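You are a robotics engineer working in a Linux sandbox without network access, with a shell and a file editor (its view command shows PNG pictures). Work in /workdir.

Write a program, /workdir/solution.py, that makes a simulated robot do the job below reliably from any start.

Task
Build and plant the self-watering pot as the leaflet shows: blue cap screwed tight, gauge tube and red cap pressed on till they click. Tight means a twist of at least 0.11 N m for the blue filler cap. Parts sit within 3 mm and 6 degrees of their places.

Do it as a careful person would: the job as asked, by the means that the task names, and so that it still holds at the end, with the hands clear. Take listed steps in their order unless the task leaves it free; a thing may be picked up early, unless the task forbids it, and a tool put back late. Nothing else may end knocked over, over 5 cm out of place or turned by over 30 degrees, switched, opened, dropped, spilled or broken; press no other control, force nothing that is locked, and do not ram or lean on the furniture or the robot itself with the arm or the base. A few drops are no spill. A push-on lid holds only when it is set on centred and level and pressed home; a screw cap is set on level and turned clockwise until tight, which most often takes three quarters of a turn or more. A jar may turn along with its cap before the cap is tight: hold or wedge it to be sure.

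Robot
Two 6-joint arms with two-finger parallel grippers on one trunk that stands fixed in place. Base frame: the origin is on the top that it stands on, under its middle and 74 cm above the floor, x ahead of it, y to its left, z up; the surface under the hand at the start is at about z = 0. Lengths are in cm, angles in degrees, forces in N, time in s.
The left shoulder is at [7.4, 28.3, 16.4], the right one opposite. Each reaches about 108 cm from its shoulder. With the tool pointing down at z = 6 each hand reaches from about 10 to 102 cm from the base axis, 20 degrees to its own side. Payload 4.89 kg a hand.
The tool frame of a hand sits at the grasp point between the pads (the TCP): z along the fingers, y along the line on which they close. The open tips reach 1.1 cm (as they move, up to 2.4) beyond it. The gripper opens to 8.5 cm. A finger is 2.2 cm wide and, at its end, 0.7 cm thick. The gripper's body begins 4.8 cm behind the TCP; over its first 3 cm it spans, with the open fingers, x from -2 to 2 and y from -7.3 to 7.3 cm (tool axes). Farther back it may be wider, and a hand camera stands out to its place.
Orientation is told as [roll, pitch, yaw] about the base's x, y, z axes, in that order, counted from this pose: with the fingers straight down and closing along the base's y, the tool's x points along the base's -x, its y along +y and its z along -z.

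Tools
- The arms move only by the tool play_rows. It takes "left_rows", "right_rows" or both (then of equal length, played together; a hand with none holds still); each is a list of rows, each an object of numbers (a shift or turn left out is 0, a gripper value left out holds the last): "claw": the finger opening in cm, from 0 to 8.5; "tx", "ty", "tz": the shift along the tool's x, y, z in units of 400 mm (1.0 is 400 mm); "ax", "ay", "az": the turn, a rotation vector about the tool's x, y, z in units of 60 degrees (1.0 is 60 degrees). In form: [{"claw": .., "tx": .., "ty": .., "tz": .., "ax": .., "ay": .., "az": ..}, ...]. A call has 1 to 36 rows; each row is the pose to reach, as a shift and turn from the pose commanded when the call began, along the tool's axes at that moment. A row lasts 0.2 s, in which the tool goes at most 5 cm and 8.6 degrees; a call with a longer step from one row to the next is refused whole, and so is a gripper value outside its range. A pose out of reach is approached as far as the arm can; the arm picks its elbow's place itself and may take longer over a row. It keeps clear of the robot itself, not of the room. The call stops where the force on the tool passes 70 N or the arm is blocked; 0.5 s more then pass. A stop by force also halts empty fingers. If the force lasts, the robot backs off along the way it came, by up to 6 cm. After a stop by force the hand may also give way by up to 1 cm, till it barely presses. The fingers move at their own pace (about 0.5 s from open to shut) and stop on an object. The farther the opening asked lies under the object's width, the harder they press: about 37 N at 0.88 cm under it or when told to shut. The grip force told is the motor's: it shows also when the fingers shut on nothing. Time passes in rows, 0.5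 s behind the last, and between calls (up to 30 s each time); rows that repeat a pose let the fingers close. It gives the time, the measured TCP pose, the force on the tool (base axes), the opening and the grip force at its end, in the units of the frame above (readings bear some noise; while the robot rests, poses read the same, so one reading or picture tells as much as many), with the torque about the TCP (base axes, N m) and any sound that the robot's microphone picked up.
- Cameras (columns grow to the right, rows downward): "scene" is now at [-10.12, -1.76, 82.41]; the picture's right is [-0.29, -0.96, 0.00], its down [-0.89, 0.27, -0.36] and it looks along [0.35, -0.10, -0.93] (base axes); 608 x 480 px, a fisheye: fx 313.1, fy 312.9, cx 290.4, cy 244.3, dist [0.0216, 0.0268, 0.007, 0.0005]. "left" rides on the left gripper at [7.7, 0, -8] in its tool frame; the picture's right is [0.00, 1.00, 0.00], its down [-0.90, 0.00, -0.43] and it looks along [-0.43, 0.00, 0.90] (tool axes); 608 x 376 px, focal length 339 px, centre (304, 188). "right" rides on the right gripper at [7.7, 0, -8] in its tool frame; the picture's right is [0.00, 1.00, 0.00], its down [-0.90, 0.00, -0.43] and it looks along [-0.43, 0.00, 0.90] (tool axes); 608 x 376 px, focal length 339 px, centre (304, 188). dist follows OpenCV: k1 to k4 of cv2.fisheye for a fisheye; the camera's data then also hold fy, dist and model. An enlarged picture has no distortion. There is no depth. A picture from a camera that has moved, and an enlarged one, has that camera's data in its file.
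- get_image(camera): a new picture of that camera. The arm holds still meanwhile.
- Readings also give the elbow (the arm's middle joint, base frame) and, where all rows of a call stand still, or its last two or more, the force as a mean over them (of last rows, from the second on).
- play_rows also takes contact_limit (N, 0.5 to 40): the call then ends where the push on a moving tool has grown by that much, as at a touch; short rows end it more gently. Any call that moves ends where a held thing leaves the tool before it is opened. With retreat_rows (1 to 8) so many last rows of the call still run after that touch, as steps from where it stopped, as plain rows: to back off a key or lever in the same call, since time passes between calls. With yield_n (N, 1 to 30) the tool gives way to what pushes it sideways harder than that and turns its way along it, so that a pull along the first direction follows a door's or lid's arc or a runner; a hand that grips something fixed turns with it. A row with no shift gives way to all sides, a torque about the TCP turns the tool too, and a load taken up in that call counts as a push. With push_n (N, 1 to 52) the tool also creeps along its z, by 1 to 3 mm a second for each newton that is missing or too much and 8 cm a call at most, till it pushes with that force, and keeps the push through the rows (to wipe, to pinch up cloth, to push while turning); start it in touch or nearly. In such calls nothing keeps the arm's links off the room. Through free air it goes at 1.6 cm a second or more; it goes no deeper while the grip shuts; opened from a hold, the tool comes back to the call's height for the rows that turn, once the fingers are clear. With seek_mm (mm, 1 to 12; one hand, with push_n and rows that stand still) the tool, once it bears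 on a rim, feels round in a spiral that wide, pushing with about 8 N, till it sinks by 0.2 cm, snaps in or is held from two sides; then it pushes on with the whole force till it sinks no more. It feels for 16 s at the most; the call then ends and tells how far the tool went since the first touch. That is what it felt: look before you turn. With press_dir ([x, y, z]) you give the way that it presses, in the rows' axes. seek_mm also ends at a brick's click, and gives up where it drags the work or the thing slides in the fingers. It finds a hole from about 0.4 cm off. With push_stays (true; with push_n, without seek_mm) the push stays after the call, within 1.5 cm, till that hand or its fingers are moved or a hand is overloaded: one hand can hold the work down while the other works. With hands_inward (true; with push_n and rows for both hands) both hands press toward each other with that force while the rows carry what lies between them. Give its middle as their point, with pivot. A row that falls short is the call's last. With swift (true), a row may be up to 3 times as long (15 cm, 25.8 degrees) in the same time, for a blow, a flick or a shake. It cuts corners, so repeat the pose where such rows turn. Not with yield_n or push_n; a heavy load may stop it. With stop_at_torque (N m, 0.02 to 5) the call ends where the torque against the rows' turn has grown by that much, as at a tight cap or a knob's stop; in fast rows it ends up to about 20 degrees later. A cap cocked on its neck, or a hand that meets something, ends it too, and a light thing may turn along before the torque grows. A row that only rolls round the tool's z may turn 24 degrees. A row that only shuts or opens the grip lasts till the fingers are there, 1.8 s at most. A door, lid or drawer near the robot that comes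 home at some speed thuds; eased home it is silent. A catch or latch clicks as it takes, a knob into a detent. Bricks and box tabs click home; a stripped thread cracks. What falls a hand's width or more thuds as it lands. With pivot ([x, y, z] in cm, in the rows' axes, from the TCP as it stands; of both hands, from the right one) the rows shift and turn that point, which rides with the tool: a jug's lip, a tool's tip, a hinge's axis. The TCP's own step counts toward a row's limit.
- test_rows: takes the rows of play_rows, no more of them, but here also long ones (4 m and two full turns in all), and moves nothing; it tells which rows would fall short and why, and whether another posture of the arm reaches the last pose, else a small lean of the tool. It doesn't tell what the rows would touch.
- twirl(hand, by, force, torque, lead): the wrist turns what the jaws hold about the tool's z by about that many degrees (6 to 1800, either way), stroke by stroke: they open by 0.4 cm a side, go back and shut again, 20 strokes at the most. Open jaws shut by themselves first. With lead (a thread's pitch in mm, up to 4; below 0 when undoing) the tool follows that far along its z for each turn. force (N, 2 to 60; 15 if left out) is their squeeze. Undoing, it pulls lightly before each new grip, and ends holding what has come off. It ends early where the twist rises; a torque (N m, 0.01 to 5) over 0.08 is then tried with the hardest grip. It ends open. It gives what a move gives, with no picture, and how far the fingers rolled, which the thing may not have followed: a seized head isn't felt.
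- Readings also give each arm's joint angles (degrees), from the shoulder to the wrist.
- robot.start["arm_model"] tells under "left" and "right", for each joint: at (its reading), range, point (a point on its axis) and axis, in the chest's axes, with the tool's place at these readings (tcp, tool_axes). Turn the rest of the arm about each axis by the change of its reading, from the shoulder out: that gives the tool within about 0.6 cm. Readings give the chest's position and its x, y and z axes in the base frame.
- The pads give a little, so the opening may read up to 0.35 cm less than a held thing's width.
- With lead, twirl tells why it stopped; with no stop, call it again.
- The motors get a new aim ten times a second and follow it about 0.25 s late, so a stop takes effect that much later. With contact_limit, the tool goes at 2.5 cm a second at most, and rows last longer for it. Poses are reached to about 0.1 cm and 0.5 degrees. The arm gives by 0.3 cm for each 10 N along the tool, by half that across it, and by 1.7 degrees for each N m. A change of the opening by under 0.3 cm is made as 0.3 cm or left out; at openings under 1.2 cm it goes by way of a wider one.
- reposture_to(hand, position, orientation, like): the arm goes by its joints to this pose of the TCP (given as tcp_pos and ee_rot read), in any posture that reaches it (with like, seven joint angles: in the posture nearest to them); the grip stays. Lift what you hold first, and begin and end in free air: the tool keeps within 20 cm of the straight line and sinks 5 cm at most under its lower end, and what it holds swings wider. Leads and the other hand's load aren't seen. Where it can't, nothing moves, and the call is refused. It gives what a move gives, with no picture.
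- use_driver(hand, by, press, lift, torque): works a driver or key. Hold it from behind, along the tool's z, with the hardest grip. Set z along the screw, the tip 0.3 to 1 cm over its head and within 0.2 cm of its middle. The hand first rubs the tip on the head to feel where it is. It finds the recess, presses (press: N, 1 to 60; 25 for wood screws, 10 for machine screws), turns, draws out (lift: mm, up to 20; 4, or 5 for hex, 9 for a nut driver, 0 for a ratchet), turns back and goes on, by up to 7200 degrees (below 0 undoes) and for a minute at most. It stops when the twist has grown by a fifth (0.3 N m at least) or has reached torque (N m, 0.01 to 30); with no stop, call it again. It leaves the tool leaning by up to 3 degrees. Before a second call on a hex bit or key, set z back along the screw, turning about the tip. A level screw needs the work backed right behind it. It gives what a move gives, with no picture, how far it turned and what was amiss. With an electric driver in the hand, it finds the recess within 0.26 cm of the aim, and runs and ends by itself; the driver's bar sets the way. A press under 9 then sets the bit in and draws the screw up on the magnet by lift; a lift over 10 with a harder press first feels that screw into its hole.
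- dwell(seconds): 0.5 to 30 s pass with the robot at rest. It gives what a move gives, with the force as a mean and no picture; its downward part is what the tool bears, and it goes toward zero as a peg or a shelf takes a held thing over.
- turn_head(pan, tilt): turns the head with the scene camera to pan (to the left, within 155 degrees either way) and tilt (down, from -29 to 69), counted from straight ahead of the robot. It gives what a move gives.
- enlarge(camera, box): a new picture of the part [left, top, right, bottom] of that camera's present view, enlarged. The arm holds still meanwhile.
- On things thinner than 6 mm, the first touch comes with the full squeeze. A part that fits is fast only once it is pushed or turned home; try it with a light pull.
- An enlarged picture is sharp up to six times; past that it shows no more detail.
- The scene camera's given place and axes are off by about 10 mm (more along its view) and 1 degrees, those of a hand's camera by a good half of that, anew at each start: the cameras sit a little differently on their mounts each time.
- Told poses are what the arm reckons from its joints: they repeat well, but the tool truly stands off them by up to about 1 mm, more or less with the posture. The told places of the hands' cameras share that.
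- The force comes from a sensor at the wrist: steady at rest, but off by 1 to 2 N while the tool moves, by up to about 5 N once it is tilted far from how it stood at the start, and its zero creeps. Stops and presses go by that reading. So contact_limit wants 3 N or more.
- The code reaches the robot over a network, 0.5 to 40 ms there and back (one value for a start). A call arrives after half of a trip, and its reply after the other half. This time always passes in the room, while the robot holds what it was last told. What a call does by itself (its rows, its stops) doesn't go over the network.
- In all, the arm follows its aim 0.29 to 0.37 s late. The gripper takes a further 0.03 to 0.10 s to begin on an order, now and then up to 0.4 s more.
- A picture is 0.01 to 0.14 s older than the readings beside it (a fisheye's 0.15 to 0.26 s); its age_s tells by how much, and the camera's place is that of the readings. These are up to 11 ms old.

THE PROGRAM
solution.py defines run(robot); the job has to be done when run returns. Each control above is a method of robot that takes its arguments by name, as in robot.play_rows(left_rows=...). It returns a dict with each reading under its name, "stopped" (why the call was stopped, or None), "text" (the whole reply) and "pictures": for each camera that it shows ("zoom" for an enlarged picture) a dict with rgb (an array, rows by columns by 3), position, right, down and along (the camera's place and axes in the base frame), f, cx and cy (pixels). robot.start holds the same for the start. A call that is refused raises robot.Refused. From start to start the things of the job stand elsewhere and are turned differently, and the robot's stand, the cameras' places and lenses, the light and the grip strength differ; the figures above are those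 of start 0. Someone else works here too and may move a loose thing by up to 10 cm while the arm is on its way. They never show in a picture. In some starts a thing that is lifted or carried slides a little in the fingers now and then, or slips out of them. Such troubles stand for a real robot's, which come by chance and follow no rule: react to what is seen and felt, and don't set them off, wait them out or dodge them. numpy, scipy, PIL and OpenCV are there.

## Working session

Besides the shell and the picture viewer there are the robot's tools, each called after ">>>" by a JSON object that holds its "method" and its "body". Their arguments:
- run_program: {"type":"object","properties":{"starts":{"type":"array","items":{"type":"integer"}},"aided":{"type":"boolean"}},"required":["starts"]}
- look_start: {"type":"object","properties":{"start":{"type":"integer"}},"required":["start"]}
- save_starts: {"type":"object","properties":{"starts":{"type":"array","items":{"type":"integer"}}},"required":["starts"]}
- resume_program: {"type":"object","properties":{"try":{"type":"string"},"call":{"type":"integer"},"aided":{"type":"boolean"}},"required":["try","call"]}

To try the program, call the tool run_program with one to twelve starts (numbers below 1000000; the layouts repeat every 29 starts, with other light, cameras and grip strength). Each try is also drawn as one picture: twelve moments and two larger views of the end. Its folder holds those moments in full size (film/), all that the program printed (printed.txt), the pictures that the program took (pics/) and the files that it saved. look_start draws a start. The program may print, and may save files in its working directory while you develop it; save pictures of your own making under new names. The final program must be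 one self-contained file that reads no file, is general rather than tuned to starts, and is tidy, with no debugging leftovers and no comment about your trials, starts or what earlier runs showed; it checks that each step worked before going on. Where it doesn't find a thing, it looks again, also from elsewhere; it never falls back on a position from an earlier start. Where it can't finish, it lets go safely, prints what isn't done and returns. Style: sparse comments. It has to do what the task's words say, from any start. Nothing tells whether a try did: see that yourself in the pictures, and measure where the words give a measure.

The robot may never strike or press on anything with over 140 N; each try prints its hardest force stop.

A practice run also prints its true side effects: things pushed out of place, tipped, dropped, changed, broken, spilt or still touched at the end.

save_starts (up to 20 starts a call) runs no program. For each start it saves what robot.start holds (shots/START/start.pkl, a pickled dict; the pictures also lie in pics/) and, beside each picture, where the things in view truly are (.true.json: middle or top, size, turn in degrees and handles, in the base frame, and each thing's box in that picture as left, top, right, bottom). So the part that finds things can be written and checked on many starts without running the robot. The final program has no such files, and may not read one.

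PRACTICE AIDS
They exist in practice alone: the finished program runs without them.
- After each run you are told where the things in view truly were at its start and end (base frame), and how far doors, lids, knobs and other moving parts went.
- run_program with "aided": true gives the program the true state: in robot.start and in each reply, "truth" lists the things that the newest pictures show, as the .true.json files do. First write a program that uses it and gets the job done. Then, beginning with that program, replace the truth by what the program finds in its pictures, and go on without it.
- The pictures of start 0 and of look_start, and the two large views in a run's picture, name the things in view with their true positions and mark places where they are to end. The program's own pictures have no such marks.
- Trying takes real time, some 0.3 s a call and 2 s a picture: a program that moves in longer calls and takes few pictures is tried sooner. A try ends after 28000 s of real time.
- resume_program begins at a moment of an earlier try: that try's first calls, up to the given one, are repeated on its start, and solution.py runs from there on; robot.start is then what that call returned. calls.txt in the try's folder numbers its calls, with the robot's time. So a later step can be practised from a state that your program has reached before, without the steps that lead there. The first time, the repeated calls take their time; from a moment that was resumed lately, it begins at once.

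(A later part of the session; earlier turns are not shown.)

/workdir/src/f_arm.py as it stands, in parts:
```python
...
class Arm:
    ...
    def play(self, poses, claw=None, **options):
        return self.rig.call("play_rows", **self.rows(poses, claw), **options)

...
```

>>> {"method": "run_program", "body": {"starts": [0,1,8]}}

```text
start 0: the program ran to its end; ended at 382 s after 255 calls; force stops 0; side effects: none; picture: runs/010_start0/film.png
truly, at the start (base frame, cm): pot tank middle [39.6, 7.2, 2.8], turned 155.0 degrees; yellow float middle [28.0, 32.0, 4.2], turned -90.0 degrees; grey deck middle [39.5, 25.2, 2.1], turned -97.0 degrees; green strainer middle [25.6, -31.2, 2.1], turned 73.0 degrees; black inner pot middle [40.5, -21.9, 2.6], turned -92.0 degrees; baby alocasia middle [39.5, -31.8, 4.5], turned -92.0 degrees; blue filler cap middle [24.3, -9.6, 1.2], turned -23.0 degrees; clear gauge tube middle [28.0, 25.5, 2.9], turned -90.0 degrees; red gauge cap middle [34.3, -21.1, 1.1], turned -79.0 degrees; self-watering pot leaflet middle [61.3, -2.1, 13.3], turned -88.0 degrees; teal planter tray middle [34.3, -26.7, 0.8], turned -92.0 degrees; blue planter tray middle [35.0, 32.0, 0.8], turned -90.0 degrees
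truly, at the end (base frame, cm): pot tank middle [39.6, 7.3, 2.8], turned 155.0 degrees; clay wick middle [43.3, 5.6, 2.2], turned -160.0 degrees; yellow float middle [36.6, 5.6, 4.6], turned -149.0 degrees; grey deck middle [39.7, 7.3, 5.5], turned 155.0 degrees; black inner pot middle [40.5, -21.9, 2.6], turned -92.0 degrees; baby alocasia middle [39.5, -31.8, 4.5], turned -92.0 degrees; blue filler cap middle [35.9, 11.3, 6.6], turned -6.0 degrees; clear gauge tube middle [36.7, 5.6, 7.6], turned -114.0 degrees; red gauge cap middle [34.3, -21.1, 1.1], turned -79.0 degrees; self-watering pot leaflet middle [61.3, -2.1, 13.3], turned -88.0 degrees; blue planter tray middle [35.0, 32.0, 0.8], turned -90.0 degrees; teal planter tray middle [34.3, -26.7, 0.8], turned -92.0 degrees; tube plug middle [54.3, -57.0, 0.7], turned 90.0 degrees; drip tube middle [26.5, -57.0, 0.2]; drip tube middle [26.5, -58.9, 0.2]; drip tube middle [26.5, -60.8, 0.2]
trouble the left hand did not get there (out of reach)
cpu 27

start 1: the program ran to its end; ended at 227 s after 184 calls; force stops 0; side effects: none; picture: runs/010_start1/film.png
truly, at the start (base frame, cm): pot tank middle [29.4, -0.5, 2.8], turned -120.0 degrees; yellow float middle [23.0, 32.0, 4.2], turned -90.0 degrees; grey deck middle [34.9, 24.9, 2.1], turned 40.0 degrees; green strainer middle [28.5, -39.4, 1.7], turned -143.0 degrees; black inner pot middle [36.0, -21.0, 2.6], turned -90.0 degrees; baby alocasia middle [35.3, -31.0, 4.5], turned -90.0 degrees; clear gauge tube middle [23.0, 25.5, 2.9], turned -90.0 degrees; red gauge cap middle [29.9, -22.9, 1.1], turned 128.0 degrees; self-watering pot leaflet middle [55.5, 3.0, 13.3], turned -90.0 degrees; tube plug middle [49.3, -57.0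, 0.7], turned 90.0 degrees; tube plug middle [49.3, -58.9, 0.7], turned 90.0 degrees; teal planter tray middle [30.0, -26.0, 0.8], turned -90.0 degrees; tube plug middle [49.3, -60.8, 0.7], turned 90.0 degrees; tube plug middle [49.3, -62.7, 0.7], turned 90.0 degrees; blue planter tray middle [30.0, 32.0, 0.8], turned -90.0 degrees
truly, at the end (base frame, cm): pot tank middle [29.4, -0.5, 2.8], turned -120.0 degrees; clay wick middle [31.4, 2.9, 2.2], turned -135.0 degrees; yellow float middle [30.8, -3.7, 4.6], turned -154.0 degrees; grey deck middle [29.4, -0.5, 5.5], turned -121.0 degrees; green strainer middle [25.1, -3.9, 5.6], turned -53.0 degrees; black inner pot middle [36.0, -21.0, 2.6], turned -90.0 degrees; baby alocasia middle [35.3, -31.0, 4.5], turned -90.0 degrees; blue filler cap middle [20.2, -42.9, 1.2], turned -124.0 degrees; clear gauge tube middle [23.0, 25.5, 2.9], turned -90.0 degrees; red gauge cap middle [29.9, -22.9, 1.1], turned 128.0 degrees; teal planter tray middle [30.0, -26.0, 0.8], turned -90.0 degrees; self-watering pot leaflet middle [55.5, 3.0, 13.3], turned -90.0 degrees; blue planter tray middle [30.0, 32.0, 0.8], turned -90.0 degrees; blue towel middle [21.9, 57.0, 2.0], its own corners [[20.0, 57.3, 0.1], [13.4, 52.8, 1.2], [30.0, 51.6, 1.5], [36.3, 53.4, 0.1]], 21% lying open
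trouble no way to grip the blue cap
cpu 26

start 8: the program ran to its end; ended at 344 s after 215 calls; force stops 0; side effects: none; picture: runs/010_start8/film.png
truly, at the start (base frame, cm): pot tank middle [37.0, 8.0, 2.8], turned 95.0 degrees; grey deck middle [49.5, 34.1, 2.3], turned 12.0 degrees; green strainer middle [32.9, -30.9, 2.1], turned -96.0 degrees; black inner pot middle [41.0, -21.0, 2.6], turned -90.0 degrees; baby alocasia middle [40.3, -31.0, 4.5], turned -90.0 degrees; blue filler cap middle [27.6, -45.8, 1.2], turned 114.0 degrees; clear gauge tube middle [28.0, 25.5, 2.9], turned -90.0 degrees; red gauge cap middle [24.3, -36.5, 1.1], turned -70.0 degrees; self-watering pot leaflet middle [60.5, 3.0, 13.3], turned -90.0 degrees; teal planter tray middle [35.0, -26.0, 0.8], turned -90.0 degrees; blue planter tray middle [35.0, 32.0, 0.8], turned -90.0 degrees
truly, at the end (base frame, cm): pot tank middle [37.4, 8.0, 2.8], turned 92.0 degrees; clay wick middle [37.5, 4.0, 2.2], turned -178.0 degrees; yellow float middle [34.5, 9.9, 4.6], turned -167.0 degrees; grey deck middle [37.5, 8.0, 5.5], turned 92.0 degrees; green strainer middle [39.3, 13.3, 5.6], turned -52.0 degrees; black inner pot middle [41.0, -21.0, 2.6], turned -90.0 degrees; blue filler cap middle [39.3, 13.3, 6.6], turned 155.0 degrees; clear gauge tube middle [28.0, 25.5, 2.9], turned -90.0 degrees; blue planter tray middle [35.0, 32.0, 0.8], turned -90.0 degrees; self-watering pot leaflet middle [60.5, 3.0, 13.3], turned -90.0 degrees; blue towel middle [26.9, 57.0, 2.0], its own corners [[25.0, 57.3, 0.1], [18.5, 52.8, 1.2], [35.0, 51.6, 1.5], [41.3, 53.4, 0.1]], 21% lying open; teal planter tray middle [35.0, -26.0, 0.8], turned -90.0 degrees
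trouble the right hand did not get there (out of reach)
cpu 25
```

```bash
cd /workdir; sed -n '/== deck/,$p' runs/010_start0/log.txt | sed 's/; the commanded.*now l//; s/the force on the tool changed by as much as was asked/TOUCH/; s/play_rows//' | cut -c1-200 | grep -v "check_hold\|track_base"
```

```text
 142.7 == deck
 142.7 grasp deck left lean 2 yaw -67 twist -70 room 0.60 G [-4.    0.    2.15] 1.0s
 149.2 #56 refit DECK q0.72 p0.67 n532 at [39.51 25.15  1.72] d [-0.01  0.04  0.12] r [ 0.6  1.3 -0.2]
 154.3   l  {'contact_limit': 5} tcp [40.06 29.2   3.78] F [-0.6  0.1  0.5] M [-0.03 -0.09  0.01] w 8.25 
 154.3 #57 refit DECK q0.77 p0.60 n394 at [39.54 25.15  1.73] d [ 0.03 -0.    0.01] r [0.  0.  0.1]
 157.0   grip 4.90 -> 5.78 29.1 F [-0.6  0.   0.6]
 174.7   l  {'contact_limit': 4} tcp [43.16  5.53  8.79] F [-0.4 -0.4 -0.2] M [ 0.06 -0.09  0.  ] w 5.71 
 179.7   l  {'contact_limit': 4} tcp [43.21  5.47  7.39] F [-0.1 -0.4  1.2] M [0.09 0.   0.01] w 5.71 stopped in row 15 (left hand): TOUCH
 179.7 rest deck over seat 0.15
 181.1   grip 6.60 -> 6.67 0.1 F [-0.3 -0.1  0.8]
 183.3 #68 standoff DECK q0.75 p0.74 n449 at [39.6   7.14  5.11] d [ 0.04 -0.    0.11] r [ 0.6 -0.4  0.3]
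 183.3 == strainer
 183.3 grasp strainer right lean 8 yaw -15 twist -6 room 1.00 G [ 0.22 -0.06  5.11] 0.4s
 196.7 #69 refit STRAINER q0.88 p0.60 n199 at [ 25.54 -31.16   0.4 ] d [-0.02  0.03  0.  ] r [0. 0. 0.]
 201.8   r  {'contact_limit': 5} tcp [ 25.74 -31.16   5.49] F [-1.1 -0.2 -0.1] M [ 0.   -0.14 -0.01] w 4.59 
 201.8 #70 refit STRAINER q0.88 p0.55 n209 at [ 25.55 -31.18   0.4 ] d [ 0.01 -0.01  0.  ] r [0. 0. 0.]
 204.6   grip 1.26 -> 2.15 30.4 F [-0.4 -0.3  0.3]
 223.2   r  {'contact_limit': 4} tcp [35.86 11.34  8.98] F [-0.7  0.7  0.6] M [-0.14 -0.14  0.03] w 2.15 stopped in row 27 (right hand): TOUCH; the commanded pose now 
 223.2 rest strainer over seat -0.01
 224.6   grip 2.96 -> 2.97 0.0 F [-0.6  0.7 -0.5]
 226.8 #79 standoff STRAINER q0.91 p0.69 n172 at [35.67 11.21  3.91] d [-0.01  0.02  0.  ] r [-0.9 -0.  -0. ]
 226.8 == blue cap
 226.8 grasp blue cap right lean 0 yaw 45 twist 6 room 1.00 G [0.   0.   3.12] 0.8s
 233.2 #80 refit BLUE_CAP q0.80 p0.46 n261 at [24.27 -9.61 -0.  ] d [0.05 0.14 0.  ] r [0. 0. 0.]
 238.1   r  {'contact_limit': 5} tcp [24.25 -9.63  3.13] F [-0.9  0.4  0.1] M [-0.06 -0.15  0.03] w 5.35 
 238.1 #81 refit BLUE_CAP q0.85 p0.36 n254 at [24.24 -9.63 -0.  ] d [-0.03 -0.02  0.  ] r [0. 0. 0.]
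 240.9   grip 2.08 -> 2.9 29.0 F [-0.9  0.2 -0.5]
 255.7   r  {'contact_limit': 4} tcp [35.79 11.19  9.33] F [-1.   0.1  0.3] M [-0.03 -0.16  0.02] w 2.9 stopped in row 17 (right hand): TOUCH; the commanded pose now 
 255.7 rest blue cap over seat 0.99
 257.3   r  {'push_n': 10, 'stop_at_torque': 0.16} tcp [35.77 11.21  8.97] F [-2.1 -1.5  9.7] M [-0.08 -0.05  0.03] w 2.9 
 257.3   screw 30 yaw 35 over 0.63
 258.9   r  {'push_n': 10, 'stop_at_torque': 0.16} tcp [35.76 11.25  8.95] F [-2.  -1.3  9.6] M [-0.1  -0.01  0.02] w 2.9 
 258.9   screw 60 yaw 5 over 0.61
 260.5   r  {'push_n': 10, 'stop_at_torque': 0.16} tcp [35.75 11.3   8.94] F [-1.5 -2.5  9.5] M [-0.04  0.01  0.04] w 2.9 
 260.5   screw 90 yaw -25 over 0.60
 262.1   r  {'push_n': 10, 'stop_at_torque': 0.16} tcp [35.78 11.33  8.92] F [-1.1 -1.4  9.3] M [-0.06 -0.07  0.05] w 2.9 
 262.1   screw 120 yaw -55 over 0.58
 263.7   r  {'push_n': 10, 'stop_at_torque': 0.16} tcp [35.83 11.34  8.9 ] F [-2.1 -2.2 11. ] M [-0.16 -0.03  0.04] w 2.9 
 263.7   screw 150 yaw -85 over 0.56
 265.3   r  {'push_n': 10, 'stop_at_torque': 0.16} tcp [35.87 11.34  8.88] F [-0.1 -2.6  8.9] M [-0.07 -0.08  0.02] w 2.9 
 265.3   screw 180 yaw -115 over 0.54
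 267.1   grip 4.00 -> 4.03 0.1 F [-1.   0.  -0.2]
 278.3   grip 2.10 -> 2.9 29.0 F [-1.6 -3.4  0.6]
 279.9   r  {'push_n': 10, 'stop_at_torque': 0.16} tcp [35.85 11.27  8.9 ] F [-2.6 -3.5  9.4] M [-0.05  0.    0.01] w 2.9 
 279.9   screw 210 yaw 126 over 0.56
 281.5   r  {'push_n': 10, 'stop_at_torque': 0.16} tcp [35.83 11.26  8.88] F [-2.3 -2.3  9.6] M [-0.15  0.04  0.03] w 2.9 
 281.5   screw 240 yaw 96 over 0.54
 283.1   r  {'push_n': 10, 'stop_at_torque': 0.16} tcp [35.82 11.25  8.87] F [-2.5 -2.7  9.6] M [-0.11 -0.06  0.05] w 2.9 
 283.1   screw 270 yaw 66 over 0.53
 284.7   r  {'push_n': 10, 'stop_at_torque': 0.16} tcp [35.8  11.26  8.85] F [-2.9 -2.9  9.2] M [-0.07 -0.06  0.03] w 2.9 
 284.7   screw 300 yaw 36 over 0.51
 286.3   r  {'push_n': 10, 'stop_at_torque': 0.16} tcp [35.79 11.29  8.84] F [ 0.4 -4.   8.9] M [-0.07 -0.04  0.02] w 2.9 
 286.3   screw 330 yaw 6 over 0.50
 287.9   r  {'push_n': 10, 'stop_at_torque': 0.16} tcp [35.77 11.32  8.81] F [ 0.2 -5.  11.1] M [-0.14 -0.06  0.05] w 2.9 
 287.9   screw 360 yaw -24 over 0.48
 289.5   r  {'push_n': 10, 'stop_at_torque': 0.16} tcp [35.78 11.34  8.79] F [-2.1 -4.1 11.3] M [-0.08 -0.03  0.04] w 2.9 
 289.5   screw 390 yaw -54 over 0.46
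 291.1   r  {'push_n': 10, 'stop_at_torque': 0.16} tcp [35.82 11.37  8.77] F [-3.9 -6.5 11.8] M [-0.18 -0.06  0.05] w 2.9 
 291.1   screw 420 yaw -84 over 0.43
 292.7   r  {'push_n': 10, 'stop_at_torque': 0.16} tcp [35.87 11.35  8.75] F [-3.8 -5.9  9.3] M [-0.18 -0.14  0.05] w 2.9 
 292.7   screw 450 yaw -115 over 0.41
 294.6   grip 4.00 -> 4.03 0.0 F [-0.5  0.6 -0.6]
 305.8   grip 2.10 -> 2.9 29.3 F [-1.1 -0.3  0. ]
 307.4   r  {'push_n': 10, 'stop_at_torque': 0.16} tcp [35.84 11.36  8.69] F [-2.6 -1.6  9.7] M [-0.11 -0.02  0.02] w 2.9 
 307.4   screw 480 yaw 126 over 0.36
 309.0   r  {'push_n': 10, 'stop_at_torque': 0.16} tcp [35.84 11.36  8.68] F [-3.  -0.8  9.7] M [-0.23  0.    0.01] w 2.9 
 309.0   screw 510 yaw 95 over 0.35
 310.6   r  {'push_n': 10, 'stop_at_torque': 0.16} tcp [35.81 11.38  8.67] F [ 0.1  0.1 10.9] M [ 0.07 -0.09  0.02] w 2.9 
 310.6   screw 540 yaw 65 over 0.34
 312.2   r  {'push_n': 10, 'stop_at_torque': 0.16} tcp [35.81 11.42  8.65] F [-0.6 -4.   8.9] M [ 0.11 -0.16  0.02] w 2.9 
 312.2   screw 570 yaw 36 over 0.32
 313.8   r  {'push_n': 10, 'stop_at_torque': 0.16} tcp [35.81 11.42  8.63] F [ 0.  -3.8  8.6] M [ 0.11 -0.13  0.05] w 2.9 
 313.8   screw 600 yaw 5 over 0.30
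 315.4   r  {'push_n': 10, 'stop_at_torque': 0.16} tcp [35.82 11.42  8.6 ] F [ 0.1 -3.7 11.1] M [-0.13 -0.21  0.04] w 2.9 
 315.4   screw 630 yaw -25 over 0.27
 317.0   r  {'push_n': 10, 'stop_at_torque': 0.16} tcp [35.83 11.43  8.58] F [-1.2 -6.5 10.2] M [-0.18 -0.25  0.04] w 2.9 
 317.0   screw 660 yaw -55 over 0.25
 318.6   r  {'push_n': 10, 'stop_at_torque': 0.16} tcp [35.83 11.44  8.56] F [-1.4 -6.1 10.8] M [-0.15 -0.02  0.04] w 2.9 
 318.6   screw 690 yaw -85 over 0.23
 320.2   r  {'push_n': 10, 'stop_at_torque': 0.16} tcp [35.85 11.43  8.53] F [-3.2 -2.1  9.8] M [-0.12 -0.04  0.04] w 2.9 
 320.2   screw 720 yaw -115 over 0.20
 322.0   grip 3.78 -> 3.83 0.0 F [-0.3  0.3 -0.4]
 324.2 #90 standoff BLUE_CAP q0.71 p0.66 n262 at [35.76 11.27  5.26] d [0.   0.02 0.1 ] r [-1.2  0.6  0. ]
 324.2 == gauge tube
 324.2 grasp gauge tube left lean 0 yaw -15 twist -7 room 1.00 G [0.   0.   5.04] 0.2s
 334.1 #91 refit TUBE q0.66 p1.00 n419 at [28.02 25.48  0.4 ] d [0.05 0.05 0.  ] r [0. 0. 0.]
 339.8   l  {'contact_limit': 5} tcp [27.98 25.52  5.48] F [-0.1  0.2  0.5] M [-0.03 -0.04  0.03] w 4.19 
 339.8 #92 refit TUBE q0.66 p1.00 n402 at [28.05 25.49  0.4 ] d [0.04 0.01 0.  ] r [0. 0. 0.]
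 342.5   grip 0.94 -> 1.75 26.2 F [-0.7  0.6  3.9]
 358.0   l  {'contact_limit': 4} tcp [36.65  5.61 11.48] F [-0.8  0.2  0.3] M [-0.02 -0.14  0.  ] w 1.75 
 362.6   l  {'contact_limit': 4} tcp [36.65  5.61 10.32] F [-0.3  0.5  1. ] M [-0.08 -0.07  0.  ] w 1.75 stopped in row 13 (left hand): TOUCH
 362.6 rest gauge tube over seat 0.19
 363.8   press over 0.18 [-0.8  0.4  3.3]
 365.0   press over 0.17 [-1.   0.9  5.7]
 366.2   press over 0.17 [-1.7  1.6  8.2]
 367.4   press over 0.16 [-2.4  2.  11.1]
 368.6   press over 0.16 [-3.   2.3 13.7]
 369.8   press over 0.15 [-3.4  2.8 16.2]
 371.0   l  {} tcp [36.68  5.58 10.2 ] F [-3.3  2.4 16.5] M [0.1  0.1  0.01] w 1.75  heard: snap
 371.0   press over 0.07 [-3.3  2.4 16.5]
 372.2   press over 0.07 [-4.1  3.  19.2]
 373.4   press over 0.07 [-4.5  3.4 21.7]
 374.6   press over 0.07 [-2.8  2.9 23.6]
 375.8   press over 0.06 [-3.1  3.2 26.1]
 377.0   press over 0.06 [-4.1  4.  28.8]
 378.2   press over 0.06 [-4.9  4.8 31.3]
 379.8   grip 2.64 -> 2.67 0.0 F [-0.5  0.   0.6]
 382.2 trouble the left hand did not get there (out of reach)
```

```bash
cd /workdir; grep -n " 320.2 s\| 255.7 s" runs/010_start0/calls.txt; tail -3 runs/010_start0/log.txt | cut -c1-330; tail -3 runs/010_start8/log.txt | cut -c1-330;  grep "screw\|rest" runs/010_start8/log.txt | awk '{printf "%s %s; ", $3,$NF}'; cat > solution.py <<'E'
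import numpy as np
def run(robot):
    def p(tag,o):
        print(tag,o['right_tcp_pos'][2],round(o['right_ee_rot'][2]),o['right_contact_force'],o['right_moment'][2],o['right_width'],(o['stopped'] or '')[:60],[l for l in o['text'].split('\n') if 'heard' in l])
    total=0; limit=0.12
    for stroke in range(4):
        robot.play_rows(right_rows=[dict(claw=4)]*3)
        for k in range(2): robot.play_rows(right_rows=[dict(az=-(i+1)*22.5/60) for i in range(6)]+[dict(az=-135/60)]*2)
        robot.play_rows(right_rows=[dict(claw=2.0)]*3)
        done=0
        while done<265:
            a=90 if limit<0.13 else 10
            y0=robot.dwell(seconds=.5)['right_ee_rot'][2]
            o=robot.play_rows(right_rows=[dict(az=(i+1)*a/10/60) for i in range(10)],push_n=20,stop_at_torque=limit)
            d=(y0-o['right_ee_rot'][2]+20)%360-20; done+=d; total+=d
            p('%.0f'%total,o)
            if o['stopped']: limit=0.3
            if abs(o['right_moment'][2])>0.6 or 'crack' in o['text']: print(o['text'][-400:]); return
E
```

```text
180:180 255.7 s play_rows
212:212 320.2 s play_rows
 378.2   press over 0.06 [-4.9  4.8 31.3]
 379.8   grip 2.64 -> 2.67 0.0 F [-0.5  0.   0.6]
 382.2 trouble the left hand did not get there (out of reach)
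 339.9   screw 720 yaw 81 over 0.35
 342.2   grip 3.78 -> 3.8 0.1 F [-0.4 -0.7  0.4]
 344.5 trouble the right hand did not get there (out of reach)
wick -0.01; float -0.03; deck 0.09; strainer 0.03; blue 0.74; 30 0.74; 60 0.71; 90 0.69; 120 0.67; 150 0.68; 180 0.67; 210 0.67; 240 0.61; 270 0.55; 300 0.54; 330 0.52; 360 0.50; 390 0.49; 420 0.48; 450 0.51; 480 0.48; 510 0.46; 540 0.39; 570 0.37; 600 0.35; 630 0.34; 660 0.36; 690 0.35; 720 0.35; 
```

>>> {"method": "resume_program", "body": {"try": "010_start0", "call": 212}}

```text
start 0: the program ran to its end; ended at 1215 s after 726 calls; force stops 0; side effects: planter deck is still touched; picture: runs/011_start0/film.png
truly, at the start (base frame, cm): pot tank middle [39.6, 7.2, 2.8], turned 155.0 degrees; yellow float middle [28.0, 32.0, 4.2], turned -90.0 degrees; grey deck middle [39.5, 25.2, 2.1], turned -97.0 degrees; green strainer middle [25.6, -31.2, 2.1], turned 73.0 degrees; black inner pot middle [40.5, -21.9, 2.6], turned -92.0 degrees; baby alocasia middle [39.5, -31.8, 4.5], turned -92.0 degrees; blue filler cap middle [24.3, -9.6, 1.2], turned -23.0 degrees; clear gauge tube middle [28.0, 25.5, 2.9], turned -90.0 degrees; red gauge cap middle [34.3, -21.1, 1.1], turned -79.0 degrees; self-watering pot leaflet middle [61.3, -2.1, 13.3], turned -88.0 degrees; teal planter tray middle [34.3, -26.7, 0.8], turned -92.0 degrees; blue planter tray middle [35.0, 32.0, 0.8], turned -90.0 degrees
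truly, at the end (base frame, cm): pot tank middle [38.8, 7.7, 2.8], turned 158.0 degrees; clay wick middle [42.6, 6.2, 2.2], turned -157.0 degrees; grey deck middle [38.8, 7.7, 5.4], turned 157.0 degrees; black inner pot middle [40.5, -21.9, 2.6], turned -92.0 degrees; blue filler cap middle [34.8, 11.5, 6.4], turned -24.0 degrees; clear gauge tube middle [28.0, 25.5, 2.9], turned -90.0 degrees; red gauge cap middle [34.3, -21.1, 1.1], turned -79.0 degrees; blue planter tray middle [35.0, 32.0, 0.8], turned -90.0 degrees; self-watering pot leaflet middle [61.3, -2.1, 13.3], turned -88.0 degrees; teal planter tray middle [34.3, -26.7, 0.8], turned -92.0 degrees; blue towel middle [26.9, 57.0, 2.0], its own corners [[25.0, 57.3, 0.1], [18.5, 52.8, 1.2], [35.0, 51.6, 1.5], [41.3, 53.4, 0.1]], 21% lying open
 -5.2, 21.2] 0.25 2.01  []
551 7.48 149 [-1.4, -1.5, 21.1] 0.23 2.05  []
561 7.49 139 [-0.6, -1.3, 18.7] 0.21 2.01  []
571 7.49 129 [1.0, -2.5, 20.7] 0.23 2.01  []
581 7.49 119 [-1.0, -2.2, 18.9] 0.21 2.01  []
592 7.48 109 [-0.8, -2.6, 20.2] 0.24 2.05  []
601 7.48 99 [-0.1, -1.7, 20.3] 0.24 2.05  []
612 7.48 89 [0.5, 0.6, 19.4] 0.25 2.05  []
622 7.47 79 [3.0, 3.0, 20.9] 0.24 2.05  []
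632 7.48 69 [4.9, 3.5, 18.7] 0.24 2.08  []
641 7.47 59 [6.7, 6.3, 20.4] 0.28 2.05  []
652 7.48 49 [5.5, 2.9, 20.6] 0.23 2.05  []
661 7.48 39 [5.6, 2.7, 18.0] 0.19 2.05  []
671 7.48 29 [5.8, 4.2, 20.1] 0.41 2.01  []
681 7.48 20 [3.8, 4.4, 19.1] 0.34 1.95  []
691 7.48 9 [2.0, -0.7, 21.6] 0.22 2.05  []
701 7.49 -1 [2.1, -2.5, 21.1] 0.22 2.05  []
711 7.49 -11 [2.0, -1.8, 18.4] 0.19 2.01  []
721 7.49 -21 [1.0, -5.1, 21.8] 0.26 2.05  []
731 7.49 -31 [1.3, -4.7, 19.0] 0.2 2.05  []
741 7.48 -41 [1.8, -2.5, 20.7] 0.22 2.01  []
751 7.48 -51 [-1.4, -3.9, 21.9] 0.22 2.05  []
761 7.48 -61 [1.6, -2.6, 18.6] 0.15 2.05  []
771 7.48 -71 [-0.9, -3.9, 19.5] 0.23 2.01  []
781 7.48 -81 [0.5, -5.8, 19.1] 0.24 2.05  []
791 7.48 -91 [-1.2, -4.6, 19.9] 0.24 2.01  []
801 7.48 -101 [-0.7, -1.7, 18.8] 0.22 2.01  []
811 7.48 -111 [-1.0, -1.3, 19.5] 0.26 2.05  []
820 7.47 149 [-0.4, -2.3, 20.5] 0.18 1.88  []
831 7.5 139 [0.6, -3.1, 21.1] 0.19 1.75  []
840 7.48 129 [-0.8, -1.5, 20.3] 0.21 1.75  []
850 7.48 119 [-0.6, -1.7, 20.7] 0.18 1.75  []
860 7.48 109 [-0.4, 0.6, 19.8] 0.16 1.82  []
870 7.5 99 [1.7, 0.6, 21.3] 0.19 1.82  []
880 7.49 89 [2.8, 3.5, 18.5] 0.15 1.85  []
890 7.49 79 [3.1, 3.1, 20.5] 0.21 1.82  []
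900 7.47 69 [5.3, 3.3, 20.4] 0.18 1.85  []
910 7.47 59 [5.5, 0.7, 18.6] 0.17 1.85  []
920 7.47 49 [6.2, 2.2, 20.4] 0.21 1.82  []
930 7.5 39 [6.5, -0.3, 18.5] 0.2 1.85  []
939 7.51 30 [-1.1, 3.0, 0.8] 0.04 2.05 stopped in row 10 (right hand): the held thing left the tool []
949 7.51 21 [-3.1, 0.6, 19.1] 0.17 1.65  []
959 7.5 10 [-2.4, -3.0, 19.5] 0.17 1.68  []
969 7.49 0 [1.3, -2.6, 18.8] 0.18 1.65  []
979 7.49 -10 [3.0, -4.5, 20.6] 0.18 1.68  []
988 7.49 -20 [1.5, -3.8, 19.0] 0.17 1.65  []
999 7.49 -30 [1.6, -2.8, 20.8] 0.2 2.01  []
1008 7.49 -40 [0.5, -4.1, 19.1] 0.2 2.01  []
1018 7.49 -50 [0.0, -3.9, 18.5] 0.22 2.01  []
1028 7.49 -60 [-1.0, -7.1, 19.3] 0.16 2.01  []
1039 7.51 -70 [-0.2, -6.7, 19.3] 0.21 2.01  []
1048 7.51 -80 [-3.0, -6.8, 22.3] 0.25 2.05  []
1058 7.51 -89 [-2.1, -5.6, 19.4] 0.19 2.01  []
1068 7.49 -100 [-2.1, -3.4, 21.4] 0.32 2.01  []
1078 7.49 -109 [1.1, 4.1, 18.9] 0.39 2.01  []
```

```bash
cd /workdir; head -24 runs/011_start0/printed.txt | cut -c1-150; grep -n "crack\|heard" runs/011_start0/printed.txt | head
```

```text
90 8.11 66 [-4.9, -4.7, 18.5] 0.05 2.9  []
180 8.03 -25 [-2.7, -8.1, 20.9] 0.02 2.9  []
270 7.92 -114 [-6.1, -6.4, 21.1] 0.07 2.87  []
274 7.53 152 [-0.9, -0.9, 3.4] -0.02 2.87 stopped in row 3 (right hand): the torque grew by the amount []
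283 7.47 141 [-6.3, -5.4, 21.6] 0.19 2.9  []
293 7.47 132 [-6.2, -5.0, 20.8] 0.23 2.9  []
303 7.46 122 [-5.3, -4.4, 20.7] 0.24 2.9  []
313 7.46 112 [-5.5, -3.1, 21.0] 0.28 2.87  []
323 7.46 102 [-5.2, -3.1, 18.7] 0.24 2.87  []
333 7.44 92 [-8.1, -3.0, 20.7] 0.35 2.87  []
343 7.46 82 [-8.0, -2.3, 20.6] 0.36 2.87  []
352 7.46 72 [-7.7, -2.0, 18.7] 0.42 2.87  []
362 7.46 62 [-7.1, -1.4, 19.0] 0.47 2.87  []
365 7.46 59 [-1.5, -0.4, 1.1] -0.18 2.87 stopped in row 4 (right hand): the torque grew by the amount []
366 7.46 59 [-1.4, -1.4, 0.6] -0.25 2.87 stopped in row 3 (right hand): the torque grew by the amount []
366 7.46 58 [-0.5, -0.8, 0.6] -0.16 2.87 stopped in row 3 (right hand): the torque grew by the amount []
367 7.46 58 [-0.8, -0.6, 0.4] -0.11 2.87 stopped in row 3 (right hand): the torque grew by the amount []
368 7.46 57 [-1.1, -0.1, 0.6] -0.1 2.87 stopped in row 3 (right hand): the torque grew by the amount []
368 7.46 56 [-1.3, -0.5, 0.7] -0.13 2.87 stopped in row 3 (right hand): the torque grew by the amount []
369 7.46 56 [-1.9, -0.5, 0.5] -0.08 2.87 stopped in row 3 (right hand): the torque grew by the amount []
369 7.46 55 [-1.0, -0.3, 0.5] -0.1 2.87 stopped in row 3 (right hand): the torque grew by the amount []
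370 7.46 55 [-1.1, -0.5, 0.6] -0.12 2.87 stopped in row 3 (right hand): the torque grew by the amount []
370 7.46 55 [-0.8, 0.2, 0.8] -0.04 2.87 stopped in row 3 (right hand): the torque grew by the amount []
370 7.46 54 [-0.5, 0.8, 0.0] -0.02 2.87 stopped in row 3 (right hand): the torque grew by the amount []
```

```bash
cd /workdir; cat > solution.py <<'E'
import numpy as np
def run(robot):
    def p(tag,o):
        extra=[l for l in o['text'].split('\n') if not l.startswith(('time','left','right_','chest','head pan'))]
        c=[t for t in o['truth'] if 'filler' in t['name'] or 'tank' in t['name']] if 'truth' in o else ''
        print(tag,o['time'],o['right_tcp_pos'][2],round(o['right_ee_rot'][2]),o['right_contact_force'],o['right_moment'][2],o['right_width'],extra)
    def look():
        o=robot.get_image(camera='right'); print('   ',[(t['centre'],t['yaw'],t['tilt']) for t in o['truth'] if 'filler' in t['name'] or 'tank' in t['name']])
    p('start',robot.dwell(seconds=.5)); look()
    for k in range(5):
        o=robot.twirl(hand='right',by=360,force=15,torque=0.15,lead=2.0); p(k,o); look()
E
```

```text
(no output)
```

>>> {"method": "resume_program", "body": {"try": "010_start0", "call": 180, "aided": true}}

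```text
start 0: the program ran to its end; ended at 380 s after 12 calls; force stops 0; side effects: none; picture: runs/012_start0/film.png
truly, at the start (base frame, cm): pot tank middle [39.6, 7.2, 2.8], turned 155.0 degrees; yellow float middle [28.0, 32.0, 4.2], turned -90.0 degrees; grey deck middle [39.5, 25.2, 2.1], turned -97.0 degrees; green strainer middle [25.6, -31.2, 2.1], turned 73.0 degrees; black inner pot middle [40.5, -21.9, 2.6], turned -92.0 degrees; baby alocasia middle [39.5, -31.8, 4.5], turned -92.0 degrees; blue filler cap middle [24.3, -9.6, 1.2], turned -23.0 degrees; clear gauge tube middle [28.0, 25.5, 2.9], turned -90.0 degrees; red gauge cap middle [34.3, -21.1, 1.1], turned -79.0 degrees; self-watering pot leaflet middle [61.3, -2.1, 13.3], turned -88.0 degrees; teal planter tray middle [34.3, -26.7, 0.8], turned -92.0 degrees; blue planter tray middle [35.0, 32.0, 0.8], turned -90.0 degrees
truly, at the end (base frame, cm): pot tank middle [38.9, 6.5, 2.8], turned 145.0 degrees; clay wick middle [42.2, 4.2, 2.2], turned -170.0 degrees; yellow float middle [35.7, 5.3, 4.6], turned -158.0 degrees; grey deck middle [38.9, 6.5, 5.5], turned 145.0 degrees; black inner pot middle [40.5, -21.9, 2.6], turned -92.0 degrees; baby alocasia middle [39.5, -31.8, 4.5], turned -92.0 degrees; blue filler cap middle [35.8, 11.2, 6.4], turned 163.0 degrees; clear gauge tube middle [28.0, 25.5, 2.9], turned -90.0 degrees; red gauge cap middle [34.3, -21.1, 1.1], turned -79.0 degrees; blue planter tray middle [35.0, 32.0, 0.8], turned -90.0 degrees; self-watering pot leaflet middle [61.3, -2.1, 13.3], turned -88.0 degrees; teal planter tray middle [34.3, -26.7, 0.8], turned -92.0 degrees; blue towel middle [26.9, 57.0, 2.0], its own corners [[25.0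, 57.3, 0.1], [18.5, 52.8, 1.2], [35.0, 51.6, 1.5], [41.3, 53.4, 0.1]], 21% lying open
start 256.7 9.36 65 [-1.0, 0.2, 0.1] 0.01 2.9 []
    [([39.6, 7.2, 2.8], 155.0, 0), ([35.8, 11.3, 7.4], -3.0, 0)]
0 284.6 9.25 66 [-0.4, 0.2, -0.4] 0.02 4.46 ['fingers rolled: 360.0', 'strokes: 4']
    [([39.6, 7.2, 2.8], 155.0, 0), ([35.8, 11.2, 6.9], -3.0, 0)]
1 312.8 9.24 66 [-0.8, 0.2, -0.5] 0.0 4.39 ['fingers rolled: 360.0', 'strokes: 4']
    [([39.6, 7.2, 2.8], 155.0, 0), ([35.8, 11.3, 6.7], -4.0, 0)]
2 343.2 9.29 66 [-0.8, 0.1, 0.4] 0.03 4.39 ['fingers rolled: 360.0', 'strokes: 4']
    [([39.6, 7.2, 2.8], 155.0, 0), ([35.7, 11.3, 6.5], -5.0, 0)]
3 367.9 9.38 66 [-1.1, 0.5, -0.2] 0.0 4.39 ['fingers rolled: 172.0', 'strokes: 4', 'stopped: the twist at the wrist rose to the torque asked for']
    [([39.2, 6.8, 2.8], 149.0, 0), ([35.7, 11.2, 6.4], 169.0, 0)]
4 379.8 9.43 63 [-0.8, 0.2, 0.0] 0.01 4.39 ['fingers rolled: 1.0', 'strokes: 2', 'stopped: the twist at the wrist rose to the torque asked for']
    [([38.9, 6.5, 2.8], 145.0, 0), ([35.8, 11.2, 6.4], 163.0, 0)]
```

```bash
cd /workdir; tail -12 runs/012_start0/calls.txt | head -12; cat > solution.py <<'E'
import numpy as np
def run(robot):
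    def p(tag,o):
        extra=[l for l in o['text'].split('\n') if not l.startswith(('time','left','right_','right joints','chest','head pan'))]
        t=robot.get_image(camera='right')['truth']
        print(tag,o['right_tcp_pos'][2],round(o['right_ee_rot'][2]),o['right_contact_force'],o['right_moment'][2],o['right_width'],[e[:70] for e in extra],[(t['centre'][2],t['yaw']) for t in t if 'filler' in t['name'] or 'tank' in t['name']])
    robot.play_rows(right_rows=[dict(tz=.9/40)]*3)
    o=robot.play_rows(right_rows=[dict(claw=0)]*3); p('grip',o)
    for k in range(3):
        o=robot.play_rows(right_rows=[dict(az=(i+1)*4/60) for i in range(30)],push_n=8,stop_at_torque=.1); p('run',o)
        if o['stopped']: break
    for k in range(16):
        o=robot.play_rows(right_rows=[dict(az=(i+1)*1/60) for i in range(3)]+[dict(az=3/60)]*2,push_n=12); p(k,o)
E
```

```text
181 256.7 s dwell
182 256.7 s get_image
183 284.6 s twirl
184 284.6 s get_image
185 312.8 s twirl
186 312.8 s get_image
187 343.2 s twirl
188 343.2 s get_image
189 367.9 s twirl
190 367.9 s get_image
191 379.8 s twirl
192 379.8 s get_image
```

>>> {"method": "resume_program", "body": {"try": "012_start0", "call": 188, "aided": true}}

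```text
start 0: the program ran to its end; ended at 377 s after 39 calls; force stops 0; side effects: planter cap is still touched; picture: runs/013_start0/film.png
truly, at the start (base frame, cm): pot tank middle [39.6, 7.2, 2.8], turned 155.0 degrees; yellow float middle [28.0, 32.0, 4.2], turned -90.0 degrees; grey deck middle [39.5, 25.2, 2.1], turned -97.0 degrees; green strainer middle [25.6, -31.2, 2.1], turned 73.0 degrees; black inner pot middle [40.5, -21.9, 2.6], turned -92.0 degrees; baby alocasia middle [39.5, -31.8, 4.5], turned -92.0 degrees; blue filler cap middle [24.3, -9.6, 1.2], turned -23.0 degrees; clear gauge tube middle [28.0, 25.5, 2.9], turned -90.0 degrees; red gauge cap middle [34.3, -21.1, 1.1], turned -79.0 degrees; self-watering pot leaflet middle [61.3, -2.1, 13.3], turned -88.0 degrees; teal planter tray middle [34.3, -26.7, 0.8], turned -92.0 degrees; blue planter tray middle [35.0, 32.0, 0.8], turned -90.0 degrees
truly, at the end (base frame, cm): pot tank middle [40.1, 6.8, 2.8], turned 154.0 degrees; clay wick middle [43.7, 5.1, 2.2], turned -161.0 degrees; grey deck middle [40.1, 6.7, 5.5], turned 154.0 degrees; green strainer middle [36.4, 10.8, 5.5], turned 116.0 degrees; black inner pot middle [40.5, -21.9, 2.6], turned -92.0 degrees; baby alocasia middle [39.5, -31.8, 4.5], turned -92.0 degrees; blue filler cap middle [36.4, 10.8, 6.4], turned 166.0 degrees; clear gauge tube middle [28.0, 25.5, 2.9], turned -90.0 degrees; red gauge cap middle [34.3, -21.1, 1.1], turned -79.0 degrees; blue planter tray middle [35.0, 32.0, 0.8], turned -90.0 degrees; self-watering pot leaflet middle [61.3, -2.1, 13.3], turned -88.0 degrees; teal planter tray middle [34.3, -26.7, 0.8], turned -92.0 degrees; blue towel middle [26.9, 57.0,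 2.0], its own corners [[25.0, 57.3, 0.1], [18.5, 52.8, 1.2], [35.0, 51.6, 1.5], [41.3, 53.4, 0.1]], 21% lying open
grip 8.47 66 [-0.6, 0.4, 0.2] 0.0 2.9 [] [(2.8, 155.0), (6.5, -5.0)]
run 8.37 -54 [-2.6, -1.6, 6.9] 0.01 2.9 [] [(2.8, 155.0), (6.4, -127.0)]
run 8.32 -103 [-1.5, -0.2, 0.9] -0.07 2.9 ['stopped in row 13 (right hand): the torque grew by the amount asked; t'] [(2.8, 155.0), (6.4, -176.0)]
0 8.32 -106 [-3.3, -2.1, 11.8] 0.11 2.9 [] [(2.8, 155.0), (6.4, -179.0)]
1 8.32 -109 [-2.6, -2.6, 12.4] 0.22 2.9 [] [(2.8, 155.0), (6.4, 179.0)]
2 8.32 -112 [-3.7, -3.0, 11.8] 0.23 2.9 [] [(2.8, 155.0), (6.4, 176.0)]
3 8.32 -114 [-3.8, -3.5, 12.7] 0.26 2.9 [] [(2.8, 155.0), (6.4, 173.0)]
4 8.32 -117 [-3.1, -3.0, 11.4] 0.38 2.9 [] [(2.8, 155.0), (6.4, 170.0)]
5 8.31 -120 [-2.9, -2.3, 11.9] 0.42 2.9 [] [(2.8, 155.0), (6.4, 168.0)]
6 8.28 -123 [-2.7, -2.1, 11.3] 0.33 2.9 [] [(2.8, 155.0), (6.4, 167.0)]
7 8.24 -126 [-3.1, -2.2, 11.3] 0.33 2.9 [] [(2.8, 155.0), (6.4, 167.0)]
8 8.22 -127 [-5.0, 1.5, 11.1] 0.33 2.97 ['right hand out of reach, approached as far as the arm can: row 2 (row '] [(2.8, 155.0), (6.4, 167.0)]
9 8.22 -127 [-6.8, 1.4, 11.5] 0.26 2.97 ['right hand out of reach, approached as far as the arm can: row 1 (row '] [(2.8, 155.0), (6.4, 166.0)]
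10 8.22 -127 [-9.5, 6.0, 10.8] 0.3 2.97 ['right hand out of reach, approached as far as the arm can: row 1 (row '] [(2.8, 155.0), (6.4, 166.0)]
11 8.21 -128 [-9.5, 7.2, 9.6] 0.21 2.97 ['right hand out of reach, approached as far as the arm can: row 1 (row '] [(2.8, 155.0), (6.4, 166.0)]
12 8.2 -128 [-9.3, 6.5, 10.2] 0.08 2.97 ['right hand out of reach, approached as far as the arm can: row 1 (row '] [(2.8, 154.0), (6.4, 166.0)]
13 8.17 -128 [-8.7, 6.5, 10.6] 0.12 2.97 ['right hand out of reach, approached as far as the arm can: row 1 (row '] [(2.8, 154.0), (6.4, 166.0)]
14 8.19 -128 [-11.0, 6.2, 11.7] 0.09 2.97 ['right hand out of reach, approached as far as the arm can: row 1 (row '] [(2.8, 154.0), (6.4, 166.0)]
15 8.16 -128 [-9.3, 6.0, 10.4] 0.18 2.97 ['right hand out of reach, approached as far as the arm can: row 1 (row '] [(2.8, 154.0), (6.4, 166.0)]
```

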